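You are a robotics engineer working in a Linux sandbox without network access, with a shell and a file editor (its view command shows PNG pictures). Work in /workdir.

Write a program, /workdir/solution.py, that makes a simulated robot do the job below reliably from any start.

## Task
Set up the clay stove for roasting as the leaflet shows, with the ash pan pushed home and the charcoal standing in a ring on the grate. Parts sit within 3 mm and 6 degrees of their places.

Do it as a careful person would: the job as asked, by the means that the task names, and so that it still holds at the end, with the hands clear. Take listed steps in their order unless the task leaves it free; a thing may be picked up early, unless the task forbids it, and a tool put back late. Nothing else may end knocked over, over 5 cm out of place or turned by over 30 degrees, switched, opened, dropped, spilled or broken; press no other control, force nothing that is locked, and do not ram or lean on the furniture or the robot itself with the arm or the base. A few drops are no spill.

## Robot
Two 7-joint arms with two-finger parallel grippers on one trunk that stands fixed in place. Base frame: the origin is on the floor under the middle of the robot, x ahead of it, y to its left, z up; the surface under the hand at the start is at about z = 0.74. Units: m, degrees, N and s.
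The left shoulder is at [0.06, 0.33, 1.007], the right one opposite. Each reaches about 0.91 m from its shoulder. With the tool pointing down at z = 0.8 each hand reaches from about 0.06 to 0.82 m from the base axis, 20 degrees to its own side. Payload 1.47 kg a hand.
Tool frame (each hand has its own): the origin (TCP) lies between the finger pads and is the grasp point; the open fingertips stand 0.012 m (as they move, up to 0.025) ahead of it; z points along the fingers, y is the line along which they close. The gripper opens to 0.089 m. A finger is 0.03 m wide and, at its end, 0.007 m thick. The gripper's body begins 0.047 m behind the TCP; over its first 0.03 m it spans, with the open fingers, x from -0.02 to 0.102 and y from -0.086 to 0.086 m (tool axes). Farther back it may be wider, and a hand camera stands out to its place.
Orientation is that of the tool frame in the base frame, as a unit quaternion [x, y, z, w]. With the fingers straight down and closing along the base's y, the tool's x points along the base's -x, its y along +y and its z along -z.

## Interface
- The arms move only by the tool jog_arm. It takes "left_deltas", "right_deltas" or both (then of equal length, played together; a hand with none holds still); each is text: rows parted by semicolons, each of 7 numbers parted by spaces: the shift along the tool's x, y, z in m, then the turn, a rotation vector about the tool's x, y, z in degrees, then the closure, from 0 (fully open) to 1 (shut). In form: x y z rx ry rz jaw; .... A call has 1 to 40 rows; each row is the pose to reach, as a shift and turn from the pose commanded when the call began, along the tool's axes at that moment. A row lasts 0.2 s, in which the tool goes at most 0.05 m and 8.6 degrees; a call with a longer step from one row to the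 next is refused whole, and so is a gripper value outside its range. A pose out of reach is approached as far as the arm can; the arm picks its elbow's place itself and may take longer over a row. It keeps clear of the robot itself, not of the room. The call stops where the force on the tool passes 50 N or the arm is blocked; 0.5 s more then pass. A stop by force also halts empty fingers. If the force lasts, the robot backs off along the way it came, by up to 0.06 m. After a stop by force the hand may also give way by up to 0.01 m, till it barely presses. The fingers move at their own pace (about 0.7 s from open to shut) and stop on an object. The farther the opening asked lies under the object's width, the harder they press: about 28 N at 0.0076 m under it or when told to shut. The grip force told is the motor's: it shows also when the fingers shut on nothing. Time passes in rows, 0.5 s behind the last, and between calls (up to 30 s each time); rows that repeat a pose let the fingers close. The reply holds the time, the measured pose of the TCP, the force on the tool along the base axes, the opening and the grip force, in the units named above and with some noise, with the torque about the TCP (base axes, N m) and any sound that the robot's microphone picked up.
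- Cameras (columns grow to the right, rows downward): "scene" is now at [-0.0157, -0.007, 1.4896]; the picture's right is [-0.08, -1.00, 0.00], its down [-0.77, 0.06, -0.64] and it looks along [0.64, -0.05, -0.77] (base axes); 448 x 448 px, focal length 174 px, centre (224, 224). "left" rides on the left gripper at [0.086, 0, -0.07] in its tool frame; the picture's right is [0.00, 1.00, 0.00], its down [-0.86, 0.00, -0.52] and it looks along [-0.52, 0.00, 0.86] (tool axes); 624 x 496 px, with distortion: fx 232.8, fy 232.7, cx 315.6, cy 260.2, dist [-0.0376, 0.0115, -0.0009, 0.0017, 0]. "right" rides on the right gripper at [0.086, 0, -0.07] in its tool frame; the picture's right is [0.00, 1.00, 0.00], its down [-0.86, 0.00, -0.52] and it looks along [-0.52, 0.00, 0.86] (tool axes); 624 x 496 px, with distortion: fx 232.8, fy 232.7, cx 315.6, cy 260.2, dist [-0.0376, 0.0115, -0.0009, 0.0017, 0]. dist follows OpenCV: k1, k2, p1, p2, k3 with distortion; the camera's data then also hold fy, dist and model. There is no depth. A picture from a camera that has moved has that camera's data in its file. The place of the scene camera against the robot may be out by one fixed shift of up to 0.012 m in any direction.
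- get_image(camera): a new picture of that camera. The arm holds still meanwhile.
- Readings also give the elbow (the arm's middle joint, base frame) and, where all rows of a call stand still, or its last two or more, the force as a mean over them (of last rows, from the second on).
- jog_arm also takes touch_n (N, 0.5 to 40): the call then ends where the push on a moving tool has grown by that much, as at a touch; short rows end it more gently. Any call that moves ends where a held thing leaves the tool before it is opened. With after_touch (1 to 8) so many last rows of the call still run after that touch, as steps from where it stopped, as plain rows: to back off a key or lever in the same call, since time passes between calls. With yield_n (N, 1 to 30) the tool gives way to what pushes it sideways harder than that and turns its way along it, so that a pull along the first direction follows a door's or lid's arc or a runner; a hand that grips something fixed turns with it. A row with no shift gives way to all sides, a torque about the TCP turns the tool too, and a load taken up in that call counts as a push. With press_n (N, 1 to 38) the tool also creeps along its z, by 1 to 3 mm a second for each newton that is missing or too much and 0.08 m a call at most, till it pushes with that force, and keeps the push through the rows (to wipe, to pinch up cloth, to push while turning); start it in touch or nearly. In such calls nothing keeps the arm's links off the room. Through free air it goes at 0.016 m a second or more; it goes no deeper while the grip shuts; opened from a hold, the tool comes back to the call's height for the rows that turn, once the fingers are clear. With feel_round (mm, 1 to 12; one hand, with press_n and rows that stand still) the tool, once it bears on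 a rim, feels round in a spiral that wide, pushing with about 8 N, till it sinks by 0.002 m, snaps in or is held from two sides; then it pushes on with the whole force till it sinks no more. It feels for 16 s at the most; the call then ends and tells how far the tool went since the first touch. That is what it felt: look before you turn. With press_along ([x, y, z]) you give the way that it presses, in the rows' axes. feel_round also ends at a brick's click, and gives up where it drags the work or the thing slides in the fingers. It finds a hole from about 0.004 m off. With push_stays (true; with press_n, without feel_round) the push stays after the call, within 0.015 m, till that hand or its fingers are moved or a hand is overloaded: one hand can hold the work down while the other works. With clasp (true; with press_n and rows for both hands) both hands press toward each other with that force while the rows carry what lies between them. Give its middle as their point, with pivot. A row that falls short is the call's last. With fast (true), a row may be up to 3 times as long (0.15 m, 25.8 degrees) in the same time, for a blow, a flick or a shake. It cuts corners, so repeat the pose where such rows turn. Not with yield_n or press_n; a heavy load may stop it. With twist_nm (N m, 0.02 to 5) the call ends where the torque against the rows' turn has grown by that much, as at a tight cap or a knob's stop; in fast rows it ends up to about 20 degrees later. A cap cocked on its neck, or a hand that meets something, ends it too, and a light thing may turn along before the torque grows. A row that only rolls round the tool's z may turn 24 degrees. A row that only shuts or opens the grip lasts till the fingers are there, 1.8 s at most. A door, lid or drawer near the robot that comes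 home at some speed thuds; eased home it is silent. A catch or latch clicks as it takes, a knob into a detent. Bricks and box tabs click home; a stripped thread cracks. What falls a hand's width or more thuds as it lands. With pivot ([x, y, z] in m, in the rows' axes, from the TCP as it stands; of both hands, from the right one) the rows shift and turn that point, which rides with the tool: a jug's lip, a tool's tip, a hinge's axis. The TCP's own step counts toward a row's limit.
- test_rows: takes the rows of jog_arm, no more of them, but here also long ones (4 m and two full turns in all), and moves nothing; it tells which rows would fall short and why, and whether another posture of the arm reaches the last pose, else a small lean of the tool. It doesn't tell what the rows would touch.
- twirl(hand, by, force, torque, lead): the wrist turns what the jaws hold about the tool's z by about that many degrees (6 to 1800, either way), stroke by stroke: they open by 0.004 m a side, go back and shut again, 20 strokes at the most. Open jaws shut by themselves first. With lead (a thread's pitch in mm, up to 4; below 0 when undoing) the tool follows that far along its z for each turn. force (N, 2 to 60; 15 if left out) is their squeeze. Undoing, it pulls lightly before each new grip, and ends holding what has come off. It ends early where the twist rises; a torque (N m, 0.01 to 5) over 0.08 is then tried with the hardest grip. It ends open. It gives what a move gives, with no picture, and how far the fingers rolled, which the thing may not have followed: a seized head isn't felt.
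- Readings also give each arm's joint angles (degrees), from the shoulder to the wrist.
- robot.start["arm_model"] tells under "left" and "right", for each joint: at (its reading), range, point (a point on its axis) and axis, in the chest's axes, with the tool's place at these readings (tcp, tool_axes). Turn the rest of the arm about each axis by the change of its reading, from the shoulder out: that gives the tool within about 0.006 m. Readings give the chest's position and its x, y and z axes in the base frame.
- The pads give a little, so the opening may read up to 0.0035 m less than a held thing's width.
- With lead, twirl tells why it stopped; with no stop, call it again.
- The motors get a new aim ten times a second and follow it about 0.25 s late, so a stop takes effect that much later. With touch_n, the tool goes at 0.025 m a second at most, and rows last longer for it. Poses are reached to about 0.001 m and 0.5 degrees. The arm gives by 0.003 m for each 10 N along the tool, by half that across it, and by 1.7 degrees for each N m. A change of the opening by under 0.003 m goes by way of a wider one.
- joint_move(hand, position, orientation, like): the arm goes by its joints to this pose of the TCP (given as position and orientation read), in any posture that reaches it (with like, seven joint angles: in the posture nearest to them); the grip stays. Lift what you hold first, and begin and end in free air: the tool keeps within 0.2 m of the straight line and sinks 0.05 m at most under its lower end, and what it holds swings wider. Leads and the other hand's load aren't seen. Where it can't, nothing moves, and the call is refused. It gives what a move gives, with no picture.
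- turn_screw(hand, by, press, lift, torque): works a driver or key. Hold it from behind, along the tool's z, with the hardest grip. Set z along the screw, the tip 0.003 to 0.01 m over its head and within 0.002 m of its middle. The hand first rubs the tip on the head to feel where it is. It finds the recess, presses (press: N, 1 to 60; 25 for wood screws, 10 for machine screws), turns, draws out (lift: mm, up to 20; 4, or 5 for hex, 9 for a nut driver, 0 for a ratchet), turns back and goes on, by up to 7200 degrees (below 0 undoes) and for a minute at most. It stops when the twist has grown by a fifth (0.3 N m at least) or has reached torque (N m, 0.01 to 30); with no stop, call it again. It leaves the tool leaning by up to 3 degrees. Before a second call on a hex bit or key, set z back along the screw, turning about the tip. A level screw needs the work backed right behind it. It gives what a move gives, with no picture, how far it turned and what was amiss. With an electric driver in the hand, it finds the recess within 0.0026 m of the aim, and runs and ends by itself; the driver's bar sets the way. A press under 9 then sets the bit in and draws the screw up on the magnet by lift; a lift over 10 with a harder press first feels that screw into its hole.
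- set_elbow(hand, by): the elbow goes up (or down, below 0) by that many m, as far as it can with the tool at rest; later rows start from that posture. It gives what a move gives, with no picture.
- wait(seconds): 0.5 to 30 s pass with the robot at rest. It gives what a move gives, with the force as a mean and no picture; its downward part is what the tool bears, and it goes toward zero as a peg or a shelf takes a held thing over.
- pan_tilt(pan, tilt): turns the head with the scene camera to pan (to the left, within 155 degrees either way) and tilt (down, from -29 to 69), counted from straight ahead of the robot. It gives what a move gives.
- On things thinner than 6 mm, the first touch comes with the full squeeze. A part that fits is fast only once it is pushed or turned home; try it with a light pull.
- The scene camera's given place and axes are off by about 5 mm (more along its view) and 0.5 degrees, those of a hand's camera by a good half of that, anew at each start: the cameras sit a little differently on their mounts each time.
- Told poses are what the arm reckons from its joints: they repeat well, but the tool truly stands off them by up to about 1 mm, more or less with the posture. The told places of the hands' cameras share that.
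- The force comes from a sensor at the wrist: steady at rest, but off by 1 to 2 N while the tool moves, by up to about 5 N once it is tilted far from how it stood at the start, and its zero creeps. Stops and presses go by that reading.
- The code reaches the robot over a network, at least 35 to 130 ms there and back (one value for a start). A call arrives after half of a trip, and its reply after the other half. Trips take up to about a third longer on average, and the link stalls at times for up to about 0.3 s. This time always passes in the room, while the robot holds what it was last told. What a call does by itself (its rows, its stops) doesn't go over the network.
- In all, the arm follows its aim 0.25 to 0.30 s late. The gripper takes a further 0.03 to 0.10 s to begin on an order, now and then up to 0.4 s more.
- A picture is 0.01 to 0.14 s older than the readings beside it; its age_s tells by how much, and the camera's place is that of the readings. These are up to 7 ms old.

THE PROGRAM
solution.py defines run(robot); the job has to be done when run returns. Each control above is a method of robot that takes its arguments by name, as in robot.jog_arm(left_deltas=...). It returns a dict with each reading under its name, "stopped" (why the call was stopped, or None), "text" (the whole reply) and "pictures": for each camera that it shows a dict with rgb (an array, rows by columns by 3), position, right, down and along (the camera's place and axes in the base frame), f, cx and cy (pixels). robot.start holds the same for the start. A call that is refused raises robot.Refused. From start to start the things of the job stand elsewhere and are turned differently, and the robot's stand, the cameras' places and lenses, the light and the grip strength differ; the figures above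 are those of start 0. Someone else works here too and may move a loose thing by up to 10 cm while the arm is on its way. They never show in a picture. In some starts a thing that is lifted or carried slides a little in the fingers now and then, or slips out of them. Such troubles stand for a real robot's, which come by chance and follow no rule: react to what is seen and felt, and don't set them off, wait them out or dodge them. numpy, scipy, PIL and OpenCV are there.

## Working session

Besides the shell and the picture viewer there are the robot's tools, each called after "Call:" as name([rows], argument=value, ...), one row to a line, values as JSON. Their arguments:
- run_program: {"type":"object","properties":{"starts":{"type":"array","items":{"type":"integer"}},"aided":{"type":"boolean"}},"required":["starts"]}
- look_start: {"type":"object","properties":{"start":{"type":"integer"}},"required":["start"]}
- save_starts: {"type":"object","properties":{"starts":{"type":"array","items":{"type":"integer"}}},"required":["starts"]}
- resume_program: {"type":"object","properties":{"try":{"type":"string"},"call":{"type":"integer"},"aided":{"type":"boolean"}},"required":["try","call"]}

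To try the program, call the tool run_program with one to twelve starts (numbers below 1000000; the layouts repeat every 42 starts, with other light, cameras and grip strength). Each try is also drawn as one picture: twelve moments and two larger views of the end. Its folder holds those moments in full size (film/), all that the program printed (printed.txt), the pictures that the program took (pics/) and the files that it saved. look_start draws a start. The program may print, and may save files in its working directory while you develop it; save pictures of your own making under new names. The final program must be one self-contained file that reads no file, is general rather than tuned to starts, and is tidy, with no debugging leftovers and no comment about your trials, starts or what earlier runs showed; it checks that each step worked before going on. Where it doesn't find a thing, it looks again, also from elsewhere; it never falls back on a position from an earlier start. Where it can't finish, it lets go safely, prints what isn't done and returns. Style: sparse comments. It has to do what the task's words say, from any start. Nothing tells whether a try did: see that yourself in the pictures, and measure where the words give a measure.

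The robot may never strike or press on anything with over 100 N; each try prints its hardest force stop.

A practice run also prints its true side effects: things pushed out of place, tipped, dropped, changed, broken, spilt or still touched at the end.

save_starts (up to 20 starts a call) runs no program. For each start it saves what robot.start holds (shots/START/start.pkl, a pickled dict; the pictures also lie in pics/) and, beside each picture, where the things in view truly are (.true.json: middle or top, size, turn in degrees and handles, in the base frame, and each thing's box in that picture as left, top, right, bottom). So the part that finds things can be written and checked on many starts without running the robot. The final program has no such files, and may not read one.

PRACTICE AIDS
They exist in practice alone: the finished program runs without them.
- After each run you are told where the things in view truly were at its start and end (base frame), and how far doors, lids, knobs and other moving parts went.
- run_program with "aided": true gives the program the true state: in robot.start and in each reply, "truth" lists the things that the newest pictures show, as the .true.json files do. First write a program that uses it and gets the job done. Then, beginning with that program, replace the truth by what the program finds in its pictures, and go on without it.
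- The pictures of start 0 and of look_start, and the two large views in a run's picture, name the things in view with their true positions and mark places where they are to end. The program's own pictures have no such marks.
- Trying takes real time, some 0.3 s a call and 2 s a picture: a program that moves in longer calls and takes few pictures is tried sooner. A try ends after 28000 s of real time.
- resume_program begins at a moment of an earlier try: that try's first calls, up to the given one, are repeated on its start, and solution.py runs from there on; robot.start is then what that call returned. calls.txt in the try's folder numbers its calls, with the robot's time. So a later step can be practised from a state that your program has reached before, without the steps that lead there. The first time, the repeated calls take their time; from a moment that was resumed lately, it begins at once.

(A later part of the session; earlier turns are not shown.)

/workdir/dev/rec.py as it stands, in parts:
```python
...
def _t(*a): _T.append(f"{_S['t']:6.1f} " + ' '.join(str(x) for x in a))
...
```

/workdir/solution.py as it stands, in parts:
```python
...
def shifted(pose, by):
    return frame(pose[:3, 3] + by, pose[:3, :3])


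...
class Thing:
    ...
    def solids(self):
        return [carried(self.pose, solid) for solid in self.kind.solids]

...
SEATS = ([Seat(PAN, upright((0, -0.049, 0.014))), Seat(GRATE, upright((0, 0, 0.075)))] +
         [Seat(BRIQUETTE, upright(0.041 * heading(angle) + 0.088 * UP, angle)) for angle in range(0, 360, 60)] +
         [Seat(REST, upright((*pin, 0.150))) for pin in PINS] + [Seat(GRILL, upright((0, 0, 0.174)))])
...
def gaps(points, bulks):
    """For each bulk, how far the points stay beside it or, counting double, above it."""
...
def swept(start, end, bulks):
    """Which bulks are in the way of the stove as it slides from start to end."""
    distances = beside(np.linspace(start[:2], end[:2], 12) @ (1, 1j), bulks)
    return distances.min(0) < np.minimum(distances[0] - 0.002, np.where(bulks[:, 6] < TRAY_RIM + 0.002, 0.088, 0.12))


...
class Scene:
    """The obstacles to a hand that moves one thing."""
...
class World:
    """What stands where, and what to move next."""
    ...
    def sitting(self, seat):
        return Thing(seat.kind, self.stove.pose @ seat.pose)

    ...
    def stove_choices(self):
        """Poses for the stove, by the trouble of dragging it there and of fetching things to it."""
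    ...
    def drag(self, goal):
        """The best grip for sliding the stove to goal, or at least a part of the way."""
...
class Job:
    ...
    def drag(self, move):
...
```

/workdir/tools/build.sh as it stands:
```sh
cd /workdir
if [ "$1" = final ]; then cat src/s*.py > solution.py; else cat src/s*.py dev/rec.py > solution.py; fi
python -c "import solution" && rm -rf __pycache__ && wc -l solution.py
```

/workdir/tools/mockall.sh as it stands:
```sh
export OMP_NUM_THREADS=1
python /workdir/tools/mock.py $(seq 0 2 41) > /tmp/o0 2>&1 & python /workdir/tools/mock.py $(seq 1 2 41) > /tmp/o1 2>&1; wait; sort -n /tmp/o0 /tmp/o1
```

```bash
cd /workdir; cat src/s4_survey.py; cat dev/inject2.py
```

```text
# ---------------------------------------------------------------- finding the things

LOOSE = (0.006, 0.006, 0, 0, 0, 0.2)
SNUG = (0.002, 0.002, 0, 0, 0, 0.1)
TABLE_REACH = (0.42, 0.61)


def floor_at(place, trays):
    inside = any(np.all(np.abs(carried(inverse(tray.pose), np.r_[place[:2], 0])[:2]) < TRAY_OUTLINE[2]) for tray in trays)
    return TRAY_FLOOR if inside else TABLE


class Survey:
    """What several pictures agree on, laid out on a grid over the table."""

    STEP = 0.003
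    GRID = np.stack(np.meshgrid(np.arange(0.1, 1.1, STEP), np.arange(-0.9, 0.9, STEP), indexing='ij'), -1)

    def __init__(self, views):
        self.views, self.trays, self.middle = views, [], None
        self.screens, self.fields, self.masks = [], {}, {view: view.free for view in views}

    def hide(self, thing):
        self.screens.append(thing)
        self.fields.clear()
        self.masks = {view: mask & (1 - view.cover(thing.solids())) for view, mask in self.masks.items()}

    def gather(self, z, reading):
        """The mean, over the pictures that see it, of a reading for each grid point at height z."""
        points = np.dstack([self.GRID, np.full(self.GRID.shape[:2], z)]).astype(np.float32)
        total, weights = 0, 0.3
        for view in self.views:
            pixels = view.project(points)
            seen = cv2.erode(view.read(self.masks[view], pixels, False), np.ones((3, 3), np.uint8))
            weight = seen * np.minimum(1, 0.4 ** 3 / (np.sum((points - view.eye) ** 2, -1) + 1e-6) ** 1.5)
            total, weights = total + weight * reading(view, pixels), weights + weight
        return total / weights

    def clay(self, z):
        def reading(view, pixels):
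            colours = view.read(view.colours, pixels)
            return np.clip((colours[..., 1] / (colours[..., 0] + 15) - 0.2) / 0.25, 0, 1)
        return self.gather(z, reading).astype(np.float32)

    def soot(self, z):
        def reading(view, pixels):
            light = cv2.GaussianBlur(view.colours[..., 0], (0, 0), 1.5)
            around = cv2.morphologyEx(light, cv2.MORPH_CLOSE, np.ones((51, 51), np.uint8))
            return view.read(np.clip((0.75 - light / (around + 5)) / 0.3, 0, 1), pixels)
        return self.gather(z, reading).astype(np.float32)

    def field(self, z):
        """Edges at height z, as complex numbers of twice their normal's angle."""
        def reading(view, pixels):
            light = view.read(np.log(cv2.GaussianBlur(view.colours[..., 0], (0, 0), 0.8) + 10), pixels)
            slope = cv2.Sobel(light, -1, 0, 1) + 1j * cv2.Sobel(light, -1, 1, 0)
            return slope ** 2 / (np.abs(slope) ** 2 + 0.1)
        if z not in self.fields:
            self.fields[z] = ndimage.gaussian_filter(self.gather(z, reading), 0.8).astype(np.complex64)
        return self.fields[z]

    def cell(self, places):
        index = np.round((np.asarray(places)[..., :2] - self.GRID[0, 0]) / self.STEP).astype(int)
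        return index[..., 0] * self.GRID.shape[1] + index[..., 1]

    def support(self, edges, z, places, yaws):
        """How well level edges at height z are borne out, for each yaw and place."""
        lengths = np.linalg.norm(edges[:, 3:5] - edges[:, :2], axis=1)
        marks = np.linspace(0, lengths.sum(), 61)[1:] - lengths.sum() / 120
        which = np.searchsorted(np.cumsum(lengths), marks)
        along = (edges[which, 3:5] - edges[which, :2]) @ (1, 1j) / lengths[which]
        points = edges[which, 3:5] @ (1, 1j) - along * (np.cumsum(lengths)[which] - marks)
        field, cells, scores = self.field(z).ravel(), self.cell(places), []
        for turn in np.exp(1j * np.radians(yaws)):
            steps = self.cell(self.GRID[0, 0] + np.c_[(points * turn).real, (points * turn).imag])
            scores.append((field.take(cells[:, None] + steps, mode='clip') @ -np.conj(along * turn) ** 2).real / len(steps))
        return np.array(scores)

    def spots(self, layer, inner, outer, count):
        """Where a layer is high between the radii of inner and low between those of outer."""
        reach = np.arange(-round(outer[1] / self.STEP), round(outer[1] / self.STEP) + 1) * self.STEP
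        radius = np.hypot(*np.meshgrid(reach, reach))
        plus, minus = ((radius >= low) & (radius <= high) for low, high in (inner, outer))
        score = cv2.filter2D(layer, -1, plus / plus.sum() - minus / minus.sum())
        peaks = (score == ndimage.maximum_filter(score, 2 * round(inner[1] / self.STEP) + 3)) & (score > 0.15)
        if self.middle is not None:
            peaks &= np.all(np.abs(self.GRID - self.middle[:2]) < TABLE_REACH, -1)
        return self.GRID[peaks][np.argsort(-score[peaks])[:count]]

    def nearest(self, place, count=4):
        """The pictures that show a place best."""
        around = place + at_height(polygon(0.02, 6), 0)
        merits = [view.read(self.masks[view], view.project(around)[None], False).mean() / np.linalg.norm(view.eye - place)
                  for view in self.views]
        return [self.views[k] for k in np.argsort(merits)[::-1][:count] if merits[k] > 0]

    def peaks(self, edges, z, yaws, count, gap, beyond=0.0):
        """The best places and yaws for level edges, at least gap apart."""
        places = self.GRID[::2, ::2].reshape(-1, 2)
        places = places[places[:, 0] > beyond]
        scores = self.support(edges, z, places, yaws)
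        best, found = scores.max(0), []
        for _ in range(count):
            k = best.argmax()
            found.append((places[k], yaws[scores[:, k].argmax()]))
            best[np.linalg.norm(places - places[k], axis=1) < gap] = -1
        return found

    def settle(self, kind, poses, leeway, reaches, **options):
        """The best fit among some guesses, with its share."""
        fits = [(Thing(kind, pose), 0.0) for pose in poses[:1]]
        for pose in poses:
            thing = Thing(kind, pose)
            views = self.nearest(thing.middle(), 4 if kind in (BRIQUETTE, REST) else 6)
            if views:
                fits.append(refit(thing, views, leeway, reaches, self.screens, **options))
        return max(fits, key=lambda fitted: fitted[1], default=(None, 0.0))

    def stove(self, yaw=0.0, pins=PINS):
        """The stove, its bare pins nearest to where they would be at this yaw."""
        guesses = [upright((*place, TABLE)) for place in self.spots(self.clay(TABLE + 0.15), (0.08, 0.097), (0.105, 0.125), 3)]
        stove, share = self.settle(STOVE, guesses, (0.01, 0.01, 0, 0, 0, 0), (10, 5, 3), edges=lambda eye: stove_edges(eye, []))
        if share < 0.4:
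            return None
        track = stove.place + at_height(polygon(0.0875, 360, yaw - 60), 0.152)
        total, weights = 0, 0.1
        for view in self.nearest(stove.place + 0.15 * UP, 6):
            pixels = view.project(track)[None]
            colours, seen = view.read(view.colours, pixels)[0], view.read(view.free, pixels, False)[0]
            red = colours[:, 1] / (colours[:, 0] + 15)
            total, weights = total + (ndimage.median_filter(red, 21, mode='wrap') - red) * seen, weights + seen
        dips = ndimage.gaussian_filter1d(total / weights, 1.5, mode='wrap')
        if len(pins):
            yaw += sum(np.roll(dips, -round(bearing(pin)))[:120] for pin in pins).argmax() - 60
        return self.settle(STOVE, [upright(stove.place, yaw)], (0.003, 0.003, 0, 0, 0, 0.03), (3, 2),
                           edges=lambda eye: stove_edges(eye, pins))[0]

    def leaflet(self):
        left, right = BOARD[0], BOARD[1]
        foot = lines([left, left, right], [right, left + (0, 0.07, 0), right + (0, 0.07, 0)], UP, EITHER)
        for place, yaw in self.peaks(foot, TABLE + 0.003, np.arange(-130, -49, 2.5), 4, 0.025, beyond=0.45):
            leaflet, share = self.settle(LEAFLET, [upright((*place, TABLE), yaw)], (0.02, 0.02, 0, 0, 0, 0.03), (14, 7, 3))
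            if share > 0.4:
                return leaflet
        return None

    def furniture(self):
        guesses = self.peaks(tray_edges(None), TRAY_RIM - 0.002, np.arange(0, 180, 3), 2, 0.24)
        fits = [self.settle(TRAY, [upright((*place, TABLE), yaw)], (0.005, 0.005, 0, 0, 0, 0.03), (5, 3)) for place, yaw in guesses]
        self.trays = [tray for tray, share in fits if share > 0.2]
        if len(self.trays) < 2:
            return self.trays
        self.middle = (self.trays[0].place + self.trays[1].place) / 2
        return self.trays + [Thing(CABINET, upright(self.middle))]

    def standing(self, place, yaw=0.0):
        return upright((*place[:2], floor_at(place, self.trays)), yaw)

    def grate(self):
        guesses = [self.standing(place) for place in self.spots(self.clay(TRAY_RIM + 0.002), (0, 0.06), (0.07, 0.085), 3)]
        grate, share = self.settle(GRATE, guesses, (0.01, 0.01, 0, 0, 0, 0), (8, 4), edges=lambda eye: grate_edges(eye)[:-len(GRATE_HOLES)])
        if share < 0.4:
            return None, 0.0
        return self.settle(GRATE, [self.standing(grate.place, yaw) for yaw in range(0, 60, 6)], SNUG, (2.5, 2))

    def grill(self):
        guesses = self.peaks(grill_edges(None), TRAY_FLOOR + 0.003, np.arange(0, 180, 6), 12, 0.008)
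        return self.settle(GRILL, [self.standing(place, yaw) for place, yaw in guesses], LOOSE, (4, 2.5, 2))

    def likeness(self, thing):
        """How well a small thing fits each picture by itself, as the cameras disagree by millimetres."""
        shares = [refit(thing, [view], SNUG, (3, 2), self.screens)[1] for view in self.nearest(thing.middle())]
        return sum(shares) / max(1.25, np.count_nonzero(shares))

    def pan_resting(self, attitude):
        handle, body = (carried(attitude, solid) for solid in PAN.solids[::-1])
        handle, low, high = handle.mean(0), body.min(0), body.max(0)
        top = loop(rectangle(low[0], high[0], low[1], high[1]) - handle[:2], 0, EITHER)
        guesses, yaws = [], np.arange(0, 360, 4)
        for place in self.spots(self.clay(TRAY_FLOOR + handle[2]), (0, 0.009), (0.021, 0.03), 10):
            yaw = yaws[self.support(top, TRAY_FLOOR + high[2] - 0.003, place[None], yaws).argmax()]
            middle = place - carried(upright((0, 0, 0), yaw), handle)[:2]
            guesses.append(upright((*middle, max(floor_at(part, self.trays) for part in (middle, place))), yaw) @ attitude)
        thing = self.settle(PAN, guesses, LOOSE, (5, 3, 2))[0]
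        return thing, self.likeness(thing) if thing else 0.0

    def pan(self):
        """The ash pan, whichever way up it is."""
        fits = [self.pan_resting(PAN_ON_TABLE[0])]
        if fits[0][1] < 0.6:
            fits += map(self.pan_resting, PAN_ON_TABLE[1:] + [halfway(PAN)])
        return max(fits, key=lambda fitted: fitted[1])

    def pieces(self, kind):
        """Briquettes or pot rests, standing or lying, with the best fits first."""
        if kind is BRIQUETTE:
            places = self.spots(self.soot(TABLE + 0.024), (0, 0.014), (0.034, 0.045), 16)
        else:
            places = self.spots(self.clay(TABLE + 0.015), (0, 0.009), (0.021, 0.03), 10)
        fits = []
        for place in places:
            guesses = [self.standing(place, yaw) for yaw in np.arange(0, kind.period, 20)]
            thing = self.settle(kind, guesses, LOOSE, (6, 3, 2))[0]
            share = self.likeness(thing)
            if kind is REST and (turned := hole_down(thing, self.views, self.masks.values())) is not thing:
                thing, share = turned, max(share, self.likeness(turned))
            if share < 0.85:
                guesses = [self.standing(place, yaw) @ halfway(kind) for yaw in range(0, 360 if kind is REST else 180, 30)]
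                other = self.settle(kind, guesses, LOOSE, (6, 3, 2))[0]
                if self.likeness(other) > share + 0.05:
                    thing = hole_down(other, self.views, self.masks.values()) if kind is REST else other
                    share = self.likeness(other)
            fits.append((thing, share))
        return sorted(fits, key=lambda fitted: -fitted[1])


def facing_door(stove, view):
    """The stove turned by the thirds that put the pan's rails where a view from above shows them, or None."""
    across, along = np.meshgrid(np.arange(-0.046, 0.0461, 0.001), np.arange(-0.032, 0.0321, 0.002))
    floor = np.dstack([across, along, np.full_like(across, 0.017)])
    poses, marks = [stove.pose @ upright((0, 0, 0), turn) for turn in (0, 120, 240)], []
    for pose in poses:
        profile = np.log(view.read(view.colours, view.project(carried(pose, floor)))[..., 0] + 8).mean(0)
        marks.append(np.abs(ndimage.gaussian_filter1d(profile, 1.2, order=2))[np.abs(np.abs(across[0]) - 0.0335) < 0.007].mean())
    return Thing(STOVE, poses[np.argmax(marks)]) if max(marks) > 1.8 * np.median(marks) else None


# ---- fault injection: drop briquettes
_N = dict(left=4)
_set_down = Job.set_down
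def _set_down2(self, move, held):
    if move.thing.kind is BRIQUETTE and not move.thing.lying and move.seat and _N['left'] and move.thing.place[0] < 0.7:
        _N['left'] -= 1; arm = move.arm; _t('INJECT drop')
        arm.slide(shifted(arm.pose, -0.04 * UP) @ twist([0, 0, 0, 0, 0.12 * (-1) ** _N['left'], 0]))
        arm.grip(0.05)
        raise Trouble('a thing slipped out (injected)')
    _set_down(self, move, held)
Job.set_down = _set_down2
_carry = Job.carry
def _carry2(self, move):
    if move.thing.kind is GRILL: self.world.seated.add(move.seat); return
    _carry(self, move)
Job.carry = _carry2
```

```bash
cd /workdir; bash tools/build.sh; time bash tools/mockall.sh | cut -c1-200
```

```text
1899 solution.py
0 0cm 0d 2s ~br15 Pl28 Gl15 Bl30 Br Br15 Bl ~bl Br ~bl Br Rr Rr Rr15 Lr
1 19cm -10d 2s ~br ~bl Sr Pl28 Gl Bl Br Bl Bl Bl Bl Rr Rr Rr15 Lr
2 14cm 0d 3s ~rl Sl ~pl30 Pr28 Gl Bl Bl Bl Bl Bl Bl Rl Rr15 Rr15 Lr
3 12cm -67d 2s ~br ~bl15 Sl ~pl15 Pr28 Gl Bl Bl Br Bl Bl Bl Rr Rr Rr Lr
4 0cm 0d 2s ~rr Pl28 Gl15 Br Br Br ~bl42 Br ~bl Br ~bl Br Rr Rr15 ~rr Rr15 Lr
5 0cm 0d 2s ~bl15 ~pl Pl28 Gl15 Bl15 Bl Bl Bl Bl Bl Rl Rl15 Rl15 Ll
6 11cm 0d 1s ~rr15 Sl ~pl30 Pr28 Gl Bl15 Bl Bl Br Bl ~bl15 Bl Rr Rr Rr Lr
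7 7cm 10d 2s ~br Sl Pr38 Gl Bl Br Bl Br Bl Bl Rr15 Rr Rr15 Lr
8 0cm 0d 1s ~pl28 Pl28 Gl15 Bl Bl15 Bl Bl Bl Bl Rr15 Rr Rr15 Lr
9 15cm 58d 3s ~bl ~bl Sl ~pl Pl28 Gl Bl Bl Bl Bl Bl Br Rr15 Rr Rr15 Lr
10 0cm 0d 2s ~rl15 ~pl Pr28 Gl Bl Bl15 Bl Bl Bl Bl Rl Rr Rr15 Lr
11 5cm -10d 2s Sl ~pl Pr28 Gl15 Bl15 Bl Bl Bl Bl Bl Rr Rr30 Rr30 Lr15
12 0cm 0d 2s ~br ~pl Pl28 Gl15 Br Br Br Br ~bl Br ~bl Br Rr Rr Rr15 Lr
13 4cm 10d 2s ~bl Sl ~pl30 Pl28 Gl Bl15 Bl Bl Bl ~bl30 Bl ~bl30 Br Rr Rr Rr Lr
14 0cm 0d 2s ~pl Pl28 Gl Bl Bl Bl15 Bl Bl ~br30 Br Rr15 Rr Rr15 Lr
15 10cm -77d 4s ~bl ~bl Sl Pr28 Gl Bl15 Bl Bl Bl Bl ~bl15 Bl Rl Rl Rl15 Ll30
16 7cm 10d 2s ~rl ~bl Sl ~pl Pl28 Gl Bl Bl Bl Bl Bl ~bl15 Bl Rl Rl Rl15 Lr15
17 0cm -48d 2s Sl Pr28 Gl Bl Bl Bl Bl Bl ~bl30 Br Rr Rr Rr Lr
18 5cm 67d 5s ~rr Sr ~pl Pl28 Gl Bl Br Bl Bl ~br15 Bl ~br30 Br Rr Rr Rr15 Lr
19 12cm 0d 1s ~rr ~bl15 Sr ~pl Pr28 Gl15 Bl15 Bl Bl Bl Bl Bl Rr Rr Rr Lr
20 9cm -67d 2s Sl ~pl Pr28 Gl Bl15 Bl Bl Bl Bl ~bl15 Bl Rr15 Rr15 Rr15 Lr15
21 5cm 10d 3s ~bl Sl ~pl Pl28 Gl Bl30 Bl Bl Bl Bl Bl Rr Rr15 Rr15 Lr15
22 7cm 10d 2s ~bl15 Sl ~pl15 Pl28 Gl Bl15 Bl Bl Bl Bl Bl Rl Rr15 Rl15 Lr15
23 0cm 0d 2s ~pl Pr28 Gl Bl15 Bl Bl Bl Bl Bl Rr Rl Rl15 Lr15
24 0cm 19d 1s Sl ~pl42 Pr28 Gl15 Bl Br15 Bl Bl Bl Bl Rr Rr Rr15 Lr
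25 2cm -77d 3s Sl Pl28 Gl Bl15 Bl Bl Bl Bl ~bl15 Br Rr15 Rr15 Rr15 Lr
26 0cm 77d 4s Sr ~pl42 Pr28 Gl Br Bl Bl Bl Bl ~br30 Br Rr Rr Rr Lr
27 6cm 67d 5s ~rl Sl ~pl Pr28 Gl Bl Bl Bl15 Bl Bl ~br30 Br Rr Rr Rr15 Lr
28 4cm 10d 2s Sl ~pl15 Pl28 Gl15 Bl15 Bl Bl Bl Bl Bl Rr Rr15 Rl15 Lr15
29 4cm 0d 1s Sl ~pl Pl28 Gl Bl15 Br Bl30 Bl Bl Bl Rr15 Rr15 Rr30 Lr15
30 8cm 67d 2s ~rr Sl ~pl Pr28 Gl Bl15 Bl Bl30 Bl Bl Bl Rr Rr Rr15 Lr
31 12cm 10d 2s ~br Sr Pr28 Gl Br Bl Bl Br Bl ~bl Bl Rr Rr Rr Lr
32 9cm 96d 3s Sr ~pl Pr28 Gl Br15 Bl15 Bl Bl Bl ~bl52 Br Rl Rr Rr Lr
33 0cm 0d 3s ~pl15 Pr28 Gl Bl15 Bl Bl Bl ~bl15 Bl ~bl15 Bl Rl Rr15 Rr15 Lr15
34 20cm 10d 1s ~br Sr ~pl15 Pl28 Gl Bl Bl Br Br Br Bl Rr Rr Rr30 Lr
35 0cm 0d 1s ~rr15 ~pl15 Pr28 Gl Bl Bl Bl Bl Bl ~bl15 Bl Rr Rr Rr15 Lr
36 0cm 0d 1s Pr28 Gl15 Br Br Br30 Br Br ~bl Br Rr Rr15 Rr15 Lr
37 14cm 77d 2s ~bl ~br Sr ~pl15 Pr28 Gl15 Bl Br Bl Bl Bl Bl Rr Rr Rr15 Lr
38 15cm -77d 2s ~br Sr15 Sl Pr28 Gl15 Br Br Br Bl Br ~bl Br Rr Rr Rr15 Lr
39 9cm 29d 2s ~pl Sl Pl28 Gl Bl15 Bl Bl Bl Bl Bl Rl Rl Rr30 Lr30
40 9cm -77d 2s ~bl15 Sl Pl38 Gl Bl Br Bl Bl Bl ~br30 Br Rr15 Rr Rr15 Lr
41 21cm -77d 4s ~br30 ~bl Sl ~pl30 Pl28 Gl Bl Bl Bl Br Bl Bl Rl Rr15 Rr15 Lr
real	2m45.110s
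user	5m12.266s
sys	0m1.717s
```

```bash
cd /workdir; cat tools/lay.py; cat dev/rec.py; export OMP_NUM_THREADS=1; (timeout 550 python tools/lay.py 0 > /tmp/l0 2>&1 & timeout 550 python tools/lay.py 1 > /tmp/l1 2>&1; wait); cat /tmp/l0 /tmp/l1 | cut -c1-200 | tail -50
```

```text
import sys; sys.path.insert(0,'/workdir/tools')
from mock import *
def play(W,mv):
    if mv.thing.kind is m.STOVE: W.stove=m.Thing(m.STOVE,mv.goal); return
    W.loose.remove(W.listed(mv.thing))
    if mv.seat: W.seated.add(mv.seat)
    else: W.loose.append(m.Thing(mv.thing.kind,mv.goal))
rng=np.random.default_rng(int(sys.argv[1])); tot=dict(n=0,stuck=0,flip=0,shift=0)
for k in range(int(sys.argv[1]),42,2):
    W=build(k)
    while W.vacant()[0].kind is not m.BRIQUETTE: play(W,W.next_move())
    B=[t for t in W.loose if t.kind is m.BRIQUETTE]; others=[t for t in W.loose if t.kind is not m.BRIQUETTE]; res=[]
    for b in B:
        W.loose=list(others)
        for _ in range(200):
            yaw=rng.uniform(0,360); p=b.place[:2]+m.heading(yaw+rng.normal(0,15))[:2]*rng.uniform(.04,.09)
            th=m.Thing(m.BRIQUETTE,m.upright((*p,W.floor(p)),yaw)@m.halfway(m.BRIQUETTE))
            pts=np.vstack([np.linspace(s,s.mean(0),4).reshape(-1,3) for s in th.solids()]); pts[:,2]=.75
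            if m.gaps(pts,m.Scene(W.things()).bulks).min()>0.002: break
        W.loose.append(th); out=''
        for i in range(5):
            L=[t for t in W.loose if t.lying]
            if not L: break
            mv=W.next_move()
            if mv is None: out+='X'; break
            if mv.thing.kind is not m.BRIQUETTE: out+='u'
            elif m.Thing(m.BRIQUETTE,mv.goal).lying: out+='s'
            else: out+='t' if mv.thing.pose[:3,2]@L[0].pose[:3,2]>0 else 'F'
            play(W,mv)
        else: out+='X'
        tot['n']+=1; tot['stuck']+='X' in out; tot['flip']+='F' in out; tot['shift']+='s' in out
        res.append(out+(str(p.round(2)) if 'X' in out else ''))
    print(k,*res,flush=True)
print(tot)


# ---- development recorder
import sys, pickle, time, traceback
_L = dict(views=[], fits=[], moves=[]); _T = []; _S = dict(t=0.0, truth=None)
def _who(n=2):
    f = sys._getframe(n)
    while f.f_code.co_name.startswith(('<', '_')) or f.f_code.co_name in ('refit', 'best_fit', 'overlook', 'arrive', 'jog', 'follow', 'by_joints'): f = f.f_back
    return f.f_code.co_name
def _t(*a): _T.append(f"{_S['t']:6.1f} " + ' '.join(str(x) for x in a))
def _p(P): return f"({P[0,3]:.4f},{P[1,3]:.4f},{P[2,3]:.4f},{yaw_of(P):.1f})"
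class _Robot:
    def __init__(s, r): s.r = r; s.start = r.start; s.Refused = r.Refused; s.n = 0
    def __getattr__(s, k):
        def f(**kw):
            s.n += 1
            try: r = getattr(s.r, k)(**kw)
            except s.Refused as e:
                _t('   REFUSED', k, str(e)[:200]); raise
            _S['t'] = r.get('time_s', _S['t'])
            if k == 'get_image': _S['truth'] = r.get('truth'); _S['pic'] = r['pictures'][kw['camera']]
            else:
                h = kw.get('hand') or ('left' if 'left_deltas' in kw else 'right')
                heard = [l for l in r['text'].split('\n') if 'heard' in l]
                _t(f'   #{s.n}', _who(), h[0], np.round(r[h + '_position'], 4).tolist(), 'w', r[h + '_width'], 'F', r[h + '_wrist_force'], 'M', r[h + '_moment'], 'j7', r[h + '_joint angles'][6],
                   ('TOUCH' if "row's line" in r['stopped'] else r['stopped'][:120]) if r['stopped'] else '', *heard)
            return r
        return f
_look = Arm.look
def _look2(self, picture=None):
    v = _look(self, picture); p = dict(picture or _S['pic']); p['rgb'] = cv2.imencode('.png', p['rgb'])[1]
    v.index = len(_L['views']); _L['views'].append(dict(pic=p, hand=self.name, tool=v.tool, width=v.width, tag=_who(), truth=_S['truth']))
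    _t('   view', v.index, self.name[0], _who()); return v
Arm.look = _look2
_refit, _fit = refit, fit
def refit(thing, views, *a, **k):
    r = _refit(thing, views, *a, **k); w = _who()
    if w not in ('settle', 'likeness', 'in_hand'):
        _L['fits'].append(dict(who=w, kind=thing.kind.name, before=thing.pose, after=r[0].pose, share=r[1], views=[v.index for v in views]))
        d = inverse(thing.pose) @ r[0].pose
        _t('   fit', w, thing.kind.name, _p(r[0].pose), f'{r[1]:.2f}', 'd', np.round(d[:3, 3] * 1000, 1).tolist(), f'{yaw_of(d):.1f}')
    return r
def fit(views, *a, **k):
    r = _fit(views, *a, **k); w = sys._getframe(1).f_code.co_name
    if w in ('calibrate',):
        _t('   fit', w, np.round(r[0][:3] * 1000, 1).tolist(), np.round(np.degrees(r[0][3:]), 1).tolist(), f'{r[1]:.2f}')
    return r
_in_hand = in_hand
def in_hand(thing, view):
    r = _in_hand(thing, view); d = inverse(thing.pose) @ r.pose
    _t('   fit in_hand', np.round((r.place - thing.place) * 1000, 1).tolist(), f'{yaw_of(d):.1f}')
    _L['fits'].append(dict(who='held', kind=thing.kind.name, before=thing.pose, after=r.pose, share=1, views=[view.index])); return r
_next = World.next_move
def _next2(self):
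    t = time.process_time(); snap = [(th.kind.name, th.pose) for th in [self.stove, *self.fixtures, *self.loose]]; mv = _next(self)
    _L['moves'].append(dict(world=snap, seated=[SEATS.index(x) for x in self.seated]))
    if mv: _t('MOVE', mv.thing.kind.name, 'LYING' * mv.thing.lying, mv.arm.name, _p(mv.thing.pose), '->', _p(mv.goal), 'seat', SEATS.index(mv.seat) if mv.seat else None, 'pitch', round(180 - tilt_of(mv.thing.pose @ mv.grip.pose)), 'w', mv.grip.width, f'cost {mv.cost:.1f} {time.process_time() - t:.1f}s')
    else: _t('NO MOVE')
    return mv
World.next_move = _next2
_parts = Job.find_parts
def _parts2(self, survey, least):
    r = _parts(self, survey, least); _t('SURVEY', r, *[th.kind.name[:4] + 'L' * th.lying + 'I' * (tilt_of(th.pose) > 130) + f'({th.place[0]:.3f},{th.place[1]:.3f},{th.yaw:.0f})' for th in [self.world.stove, *self.world.fixtures, *self.world.loose]]); return r
Job.find_parts = _parts2
_print, _run, _init = print, run, Job.__init__
def print(*a): _t('PRINT', *a); _print(*a)
def _init2(self, robot): _init(self, robot); _S['job'] = self
Job.__init__ = _init2
def run(robot):
    _S['truth'] = robot.start.get('truth')
    try: _run(_Robot(robot))
    except Exception:
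        _t(traceback.format_exc()); _print(traceback.format_exc()[-600:])
    finally:
        _L['mounts'] = {a.name: a.mount for a in _S['job'].arms}
        open('trace.txt', 'w').write('\n'.join(_T) + '\n'); pickle.dump(_L, open('log.pkl', 'wb'))
0 t t ust t t st
2 st st t st t t
4 t st t st st t
6 st st st t st t
8 st t t st st t
10 t t t t st t
12 t st t t st st
14 st t st t t ust
16 st t st t t t
18 st st t st t st
20 st t st st t t
22 t t t t t t
24 t st t st st st
26 st t t t st st
28 t st t st t t
30 st t t t st ust
32 st t t t t X[ 0.89 -0.02]
34 t st t t st st
36 st t t t t st
38 t t t t t st
40 t t ust st t st
{'n': 126, 'stuck': 1, 'flip': 0, 'shift': 53}
1 t st t st t t
3 t t st st st st
5 t t t t st t
7 t t st t st st
9 t st t st st st
11 t st t st t t
13 t t st t st st
15 t st st t st st
17 t t t st st t
19 st t t t t t
21 t st t t t st
23 st t t st st t
25 t t t st t st
27 st t st t st t
29 t t X[0.86 0.07] t t t
31 t st t t t st
33 t t t st t st
35 st t t t t st
37 st t t t st st
39 st t t t st t
41 st t t st st st
{'n': 126, 'stuck': 1, 'flip': 0, 'shift': 51}
```

```bash
cd /workdir; cat > dev/inject3.py <<'EOF'


# ---- fault injection: drag the loaded stove
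_D = dict(at={7, 10})
_next3 = World.next_move
def _next4(self):
    n = len(self.seated)
    if n in _D['at']:
        _D['at'].discard(n)
        stove, bulks = self.stove, Scene(self.fixtures + self.loose).bulks[1:]
        handle = self.sitting(SEATS[0]).solids()[1]
        for _, place, turn, _ in self.stove_choices():
            shift = np.r_[place - stove.place[:2], 0]
            if turn == 0 and np.linalg.norm(shift) > 0.04:
                track = np.linspace(handle, handle + shift, 12).reshape(-1, 3)
                if not swept(stove.place, place, bulks).any() and gaps(track, bulks).min() > 0.004:
                    if move := self.drag(shifted(stove.pose, shift)):
                        _t('INJECT drag', shift.round(3)); return move
        _t('INJECT drag: none')
    return _next3(self)
World.next_move = _next4
EOF
cat src/s*.py dev/rec.py dev/inject3.py > solution.py; python -c "import solution"; rm -rf __pycache__
```

```text
(no output)
```

Call:
run_program(starts=[8,35], aided=true)

```text
start 8: the program ran to its end; ended at 801 s after 398 calls; force stops 0; side effects: none; picture: runs/032_start8/film.png
truly, at the start (base frame, m): clay stove middle [0.547, 0.044, 0.821], turned -58.0 degrees; ash pan middle [0.876, 0.127, 0.753], turned -59.0 degrees; clay grate middle [0.774, 0.349, 0.762], turned 39.0 degrees; charcoal briquette middle [0.439, 0.282, 0.767], turned 121.0 degrees; charcoal briquette middle [0.43, 0.385, 0.767], turned -127.0 degrees; charcoal briquette middle [0.609, 0.442, 0.772], turned -166.0 degrees; charcoal briquette middle [0.551, 0.42, 0.772], turned 122.0 degrees; charcoal briquette middle [0.747, 0.152, 0.767], turned 172.0 degrees; charcoal briquette middle [0.564, 0.225, 0.767], turned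 58.0 degrees; pot rest middle [0.65, -0.457, 0.752], turned 7.0 degrees; pot rest middle [0.74, -0.102, 0.752], turned 127.0 degrees; pot rest middle [0.414, -0.182, 0.752], turned -70.0 degrees; round grill middle [0.696, -0.258, 0.759], turned 2.0 degrees
truly, at the end (base frame, m): clay stove middle [0.501, -0.03, 0.821], turned -26.0 degrees; ash pan middle [0.479, -0.075, 0.767], turned -26.0 degrees; clay grate middle [0.501, -0.03, 0.832], turned -26.0 degrees; charcoal briquette middle [0.499, 0.01, 0.854], turned -86.0 degrees; charcoal briquette middle [0.465, -0.012, 0.854], turned 34.0 degrees; charcoal briquette middle [0.535, -0.008, 0.854], turned -146.0 degrees; charcoal briquette middle [0.504, -0.072, 0.854], turned 154.0 degrees; charcoal briquette middle [0.467, -0.053, 0.854], turned 94.0 degrees; charcoal briquette middle [0.539, -0.049, 0.854], turned 94.0 degrees; pot rest middle [0.55, -0.103, 0.902], turned -179.0 degrees; pot rest middle [0.414, -0.036, 0.902], turned 24.0 degrees; round grill middle [0.502, -0.03, 0.928], turned -26.0 degrees
Looking again, as the ash pan is not where it was.
Looking again, as the ash pan did not get to the door.
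The stove is set up.

start 35: the program ran to its end; ended at 633 s after 311 calls; force stops 0; side effects: none; picture: runs/032_start35/film.png
truly, at the start (base frame, m): clay stove middle [0.493, 0.062, 0.821], turned 2.0 degrees; ash pan middle [0.773, 0.046, 0.753], turned -106.0 degrees; clay grate middle [0.719, 0.405, 0.762], turned -85.0 degrees; charcoal briquette middle [0.537, 0.436, 0.772], turned -11.0 degrees; charcoal briquette middle [0.615, 0.393, 0.772], turned 74.0 degrees; charcoal briquette middle [0.416, 0.453, 0.767], turned 101.0 degrees; charcoal briquette middle [0.415, 0.347, 0.767], turned -70.0 degrees; charcoal briquette middle [0.781, 0.306, 0.772], turned 124.0 degrees; charcoal briquette middle [0.373, 0.278, 0.767], turned 68.0 degrees; pot rest middle [0.56, -0.169, 0.752], turned -112.0 degrees; pot rest middle [0.649, -0.106, 0.752], turned -78.0 degrees; pot rest middle [0.504, -0.099, 0.752], turned 116.0 degrees; round grill middle [0.651, -0.354, 0.759], turned -95.0 degrees
truly, at the end (base frame, m): clay stove middle [0.485, 0.045, 0.821], turned 10.0 degrees; ash pan middle [0.494, -0.005, 0.767], turned 10.0 degrees; clay grate middle [0.486, 0.044, 0.832], turned 9.0 degrees; charcoal briquette middle [0.459, 0.076, 0.854], turned 130.0 degrees; charcoal briquette middle [0.445, 0.038, 0.854], turned 10.0 degrees; charcoal briquette middle [0.471, 0.006, 0.854], turned 130.0 degrees; charcoal briquette middle [0.511, 0.013, 0.854], turned 9.0 degrees; charcoal briquette middle [0.527, 0.052, 0.854], turned 129.0 degrees; charcoal briquette middle [0.5, 0.083, 0.854], turned -110.0 degrees; pot rest middle [0.567, 0.015, 0.902], turned 35.0 degrees; pot rest middle [0.418, -0.011, 0.902], turned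 111.0 degrees; pot rest middle [0.47, 0.131, 0.902], turned -115.0 degrees; round grill middle [0.487, 0.046, 0.928], turned 10.0 degrees
The stove is set up.
```

```bash
cd /workdir; python tools/final.py 032; grep -E "MOVE|INJECT|PRINT|SURVEY|heard" runs/032_start8/trace.txt | cut -c1-260; echo; grep -E "INJECT|PRINT|heard" runs/032_start35/trace.txt | cut -c1-200
```

```text
032_start35 12 pan [ 0.2 -1.8  0. ] grate 1.4 briq 1.9 rest 0.3 grill 2.2 yaw 1 tilt 0
032_start8 12 pan [-0.  -1.1  0. ] grate 0.0 briq 1.8 rest 0.9 grill 1.0 yaw 0 tilt 0
  26.8 SURVEY True stov(0.546,0.044,-58) tray(0.671,-0.274,90) tray(0.670,0.375,90) cabi(0.671,0.051,0) leaf(0.924,-0.247,-90) ash (0.875,0.127,-58) grat(0.772,0.350,39) gril(0.696,-0.256,1) pot (0.740,-0.103,-1) pot (0.414,-0.182,1) pot (0.649,-0.457,-2) briq
  26.8 MOVE ash pan  left (0.8748,0.1272,0.7400,-58.4) -> (0.3800,-0.3322,0.7400,150.0) seat None pitch 28 w 0.018 cost 5.2 2.2s
  87.7 MOVE ash pan  left (0.3800,-0.3322,0.7400,150.0) -> (0.5048,0.0176,0.7540,-58.0) seat 0 pitch 28 w 0.018 cost 2.4 1.8s
  98.9 PRINT Looking again, as the ash pan is not where it was.
 119.3 SURVEY True stov(0.545,0.044,-58) tray(0.671,-0.274,90) tray(0.670,0.375,90) cabi(0.671,0.050,0) leaf(0.923,-0.247,-90) ash (0.364,-0.429,150) grat(0.772,0.349,39) gril(0.695,-0.256,2) pot (0.739,-0.103,-1) pot (0.413,-0.182,-1) pot (0.649,-0.457,-3) br
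 119.3 MOVE ash pan  left (0.3637,-0.4291,0.7400,150.0) -> (0.5038,0.0188,0.7540,-58.4) seat 0 pitch 28 w 0.018 cost 5.2 1.5s
 167.1 PRINT Looking again, as the ash pan did not get to the door.
 225.5 SURVEY True stov(0.546,0.044,-58) tray(0.671,-0.274,90) tray(0.670,0.381,90) cabi(0.671,0.053,0) leaf(0.923,-0.247,-90) ash (0.296,-0.025,12) grat(0.772,0.349,39) gril(0.695,-0.256,2) pot (0.739,-0.103,-0) pot (0.649,-0.457,1) pot (0.414,-0.182,2) briq(
 225.5 MOVE stove  left (0.5463,0.0437,0.7400,-58.0) -> (0.5450,0.0300,0.7400,-18.0) seat None pitch 0 w 0.024 cost 0.0 2.5s
 259.9 MOVE pot rest  right (0.4136,-0.1822,0.7400,1.6) -> (0.4550,-0.4571,0.7400,0.0) seat None pitch 0 w 0.024 cost 0.8 1.6s
 298.5 MOVE ash pan  right (0.2955,-0.0247,0.7400,11.9) -> (0.3800,-0.1571,0.7400,30.0) seat None pitch 15 w 0.055 cost 1.6 1.9s
 336.4 MOVE ash pan  right (0.3800,-0.1571,0.7400,30.0) -> (0.5155,-0.0163,0.7540,-22.3) seat 0 pitch 28 w 0.018 cost 0.5 1.2s
 391.9 MOVE grate  left (0.7722,0.3488,0.7450,38.7) -> (0.5360,0.0297,0.8150,-22.3) seat 1 pitch 15 w 0.018 cost 1.0 0.2s
 434.4 MOVE briquette  left (0.5615,0.2251,0.7400,-2.8) -> (0.5728,0.0147,0.8280,38.0) seat 2 pitch 0 w 0.031 cost 0.7 0.1s
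 465.0 MOVE briquette  left (0.7452,0.1515,0.7400,-8.2) -> (0.5019,0.0039,0.8280,-82.2) seat 6 pitch 15 w 0.031 cost 1.2 0.1s
 494.7 MOVE briquette  left (0.4379,0.2815,0.7400,-0.3) -> (0.5295,0.0709,0.8280,157.9) seat 4 pitch 0 w 0.031 cost 0.7 0.1s
 528.1 MOVE briquette  left (0.4302,0.3854,0.7400,-7.0) -> (0.4977,0.0443,0.8280,157.8) seat 5 pitch 0 w 0.031 cost 1.6 0.1s
 564.8 MOVE briquette  left (0.5487,0.4197,0.7450,1.1) -> (0.5410,-0.0121,0.8280,37.9) seat 7 pitch 0 w 0.031 cost 1.6 0.1s
 597.3 INJECT drag [-0.005 -0.044  0.   ]
 615.8 MOVE briquette  left (0.6067,0.4423,0.7450,11.7) -> (0.5648,0.0195,0.8280,34.5) seat 3 pitch 0 w 0.031 cost 1.6 0.0s
 648.1 MOVE pot rest  right (0.7391,-0.1027,0.7400,-0.3) -> (0.5811,-0.0757,0.8900,54.7) seat 10 pitch 15 w 0.024 cost 0.6 0.3s
 684.4 MOVE pot rest  right (0.4550,-0.4571,0.7400,0.0) -> (0.4449,-0.0116,0.8900,94.5) seat 9 pitch 0 w 0.024 cost 0.1 0.2s
 718.6 INJECT drag [-0.031 -0.026  0.   ]
 736.1 MOVE pot rest  right (0.6495,-0.4571,0.7400,1.0) -> (0.5388,0.0485,0.8900,-146.0) seat 8 pitch 0 w 0.024 cost 0.1 0.1s
 769.6 MOVE grill  right (0.6949,-0.2560,0.7450,2.1) -> (0.5008,-0.0310,0.9140,-26.3) seat 11 pitch 0 w 0.008 cost 0.0 0.0s
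 801.2 PRINT The stove is set up.

 389.4 INJECT drag [-0.037 -0.017  0.   ]
 545.5 INJECT drag [ 0.041 -0.004  0.   ]
 632.8 PRINT The stove is set up.
```

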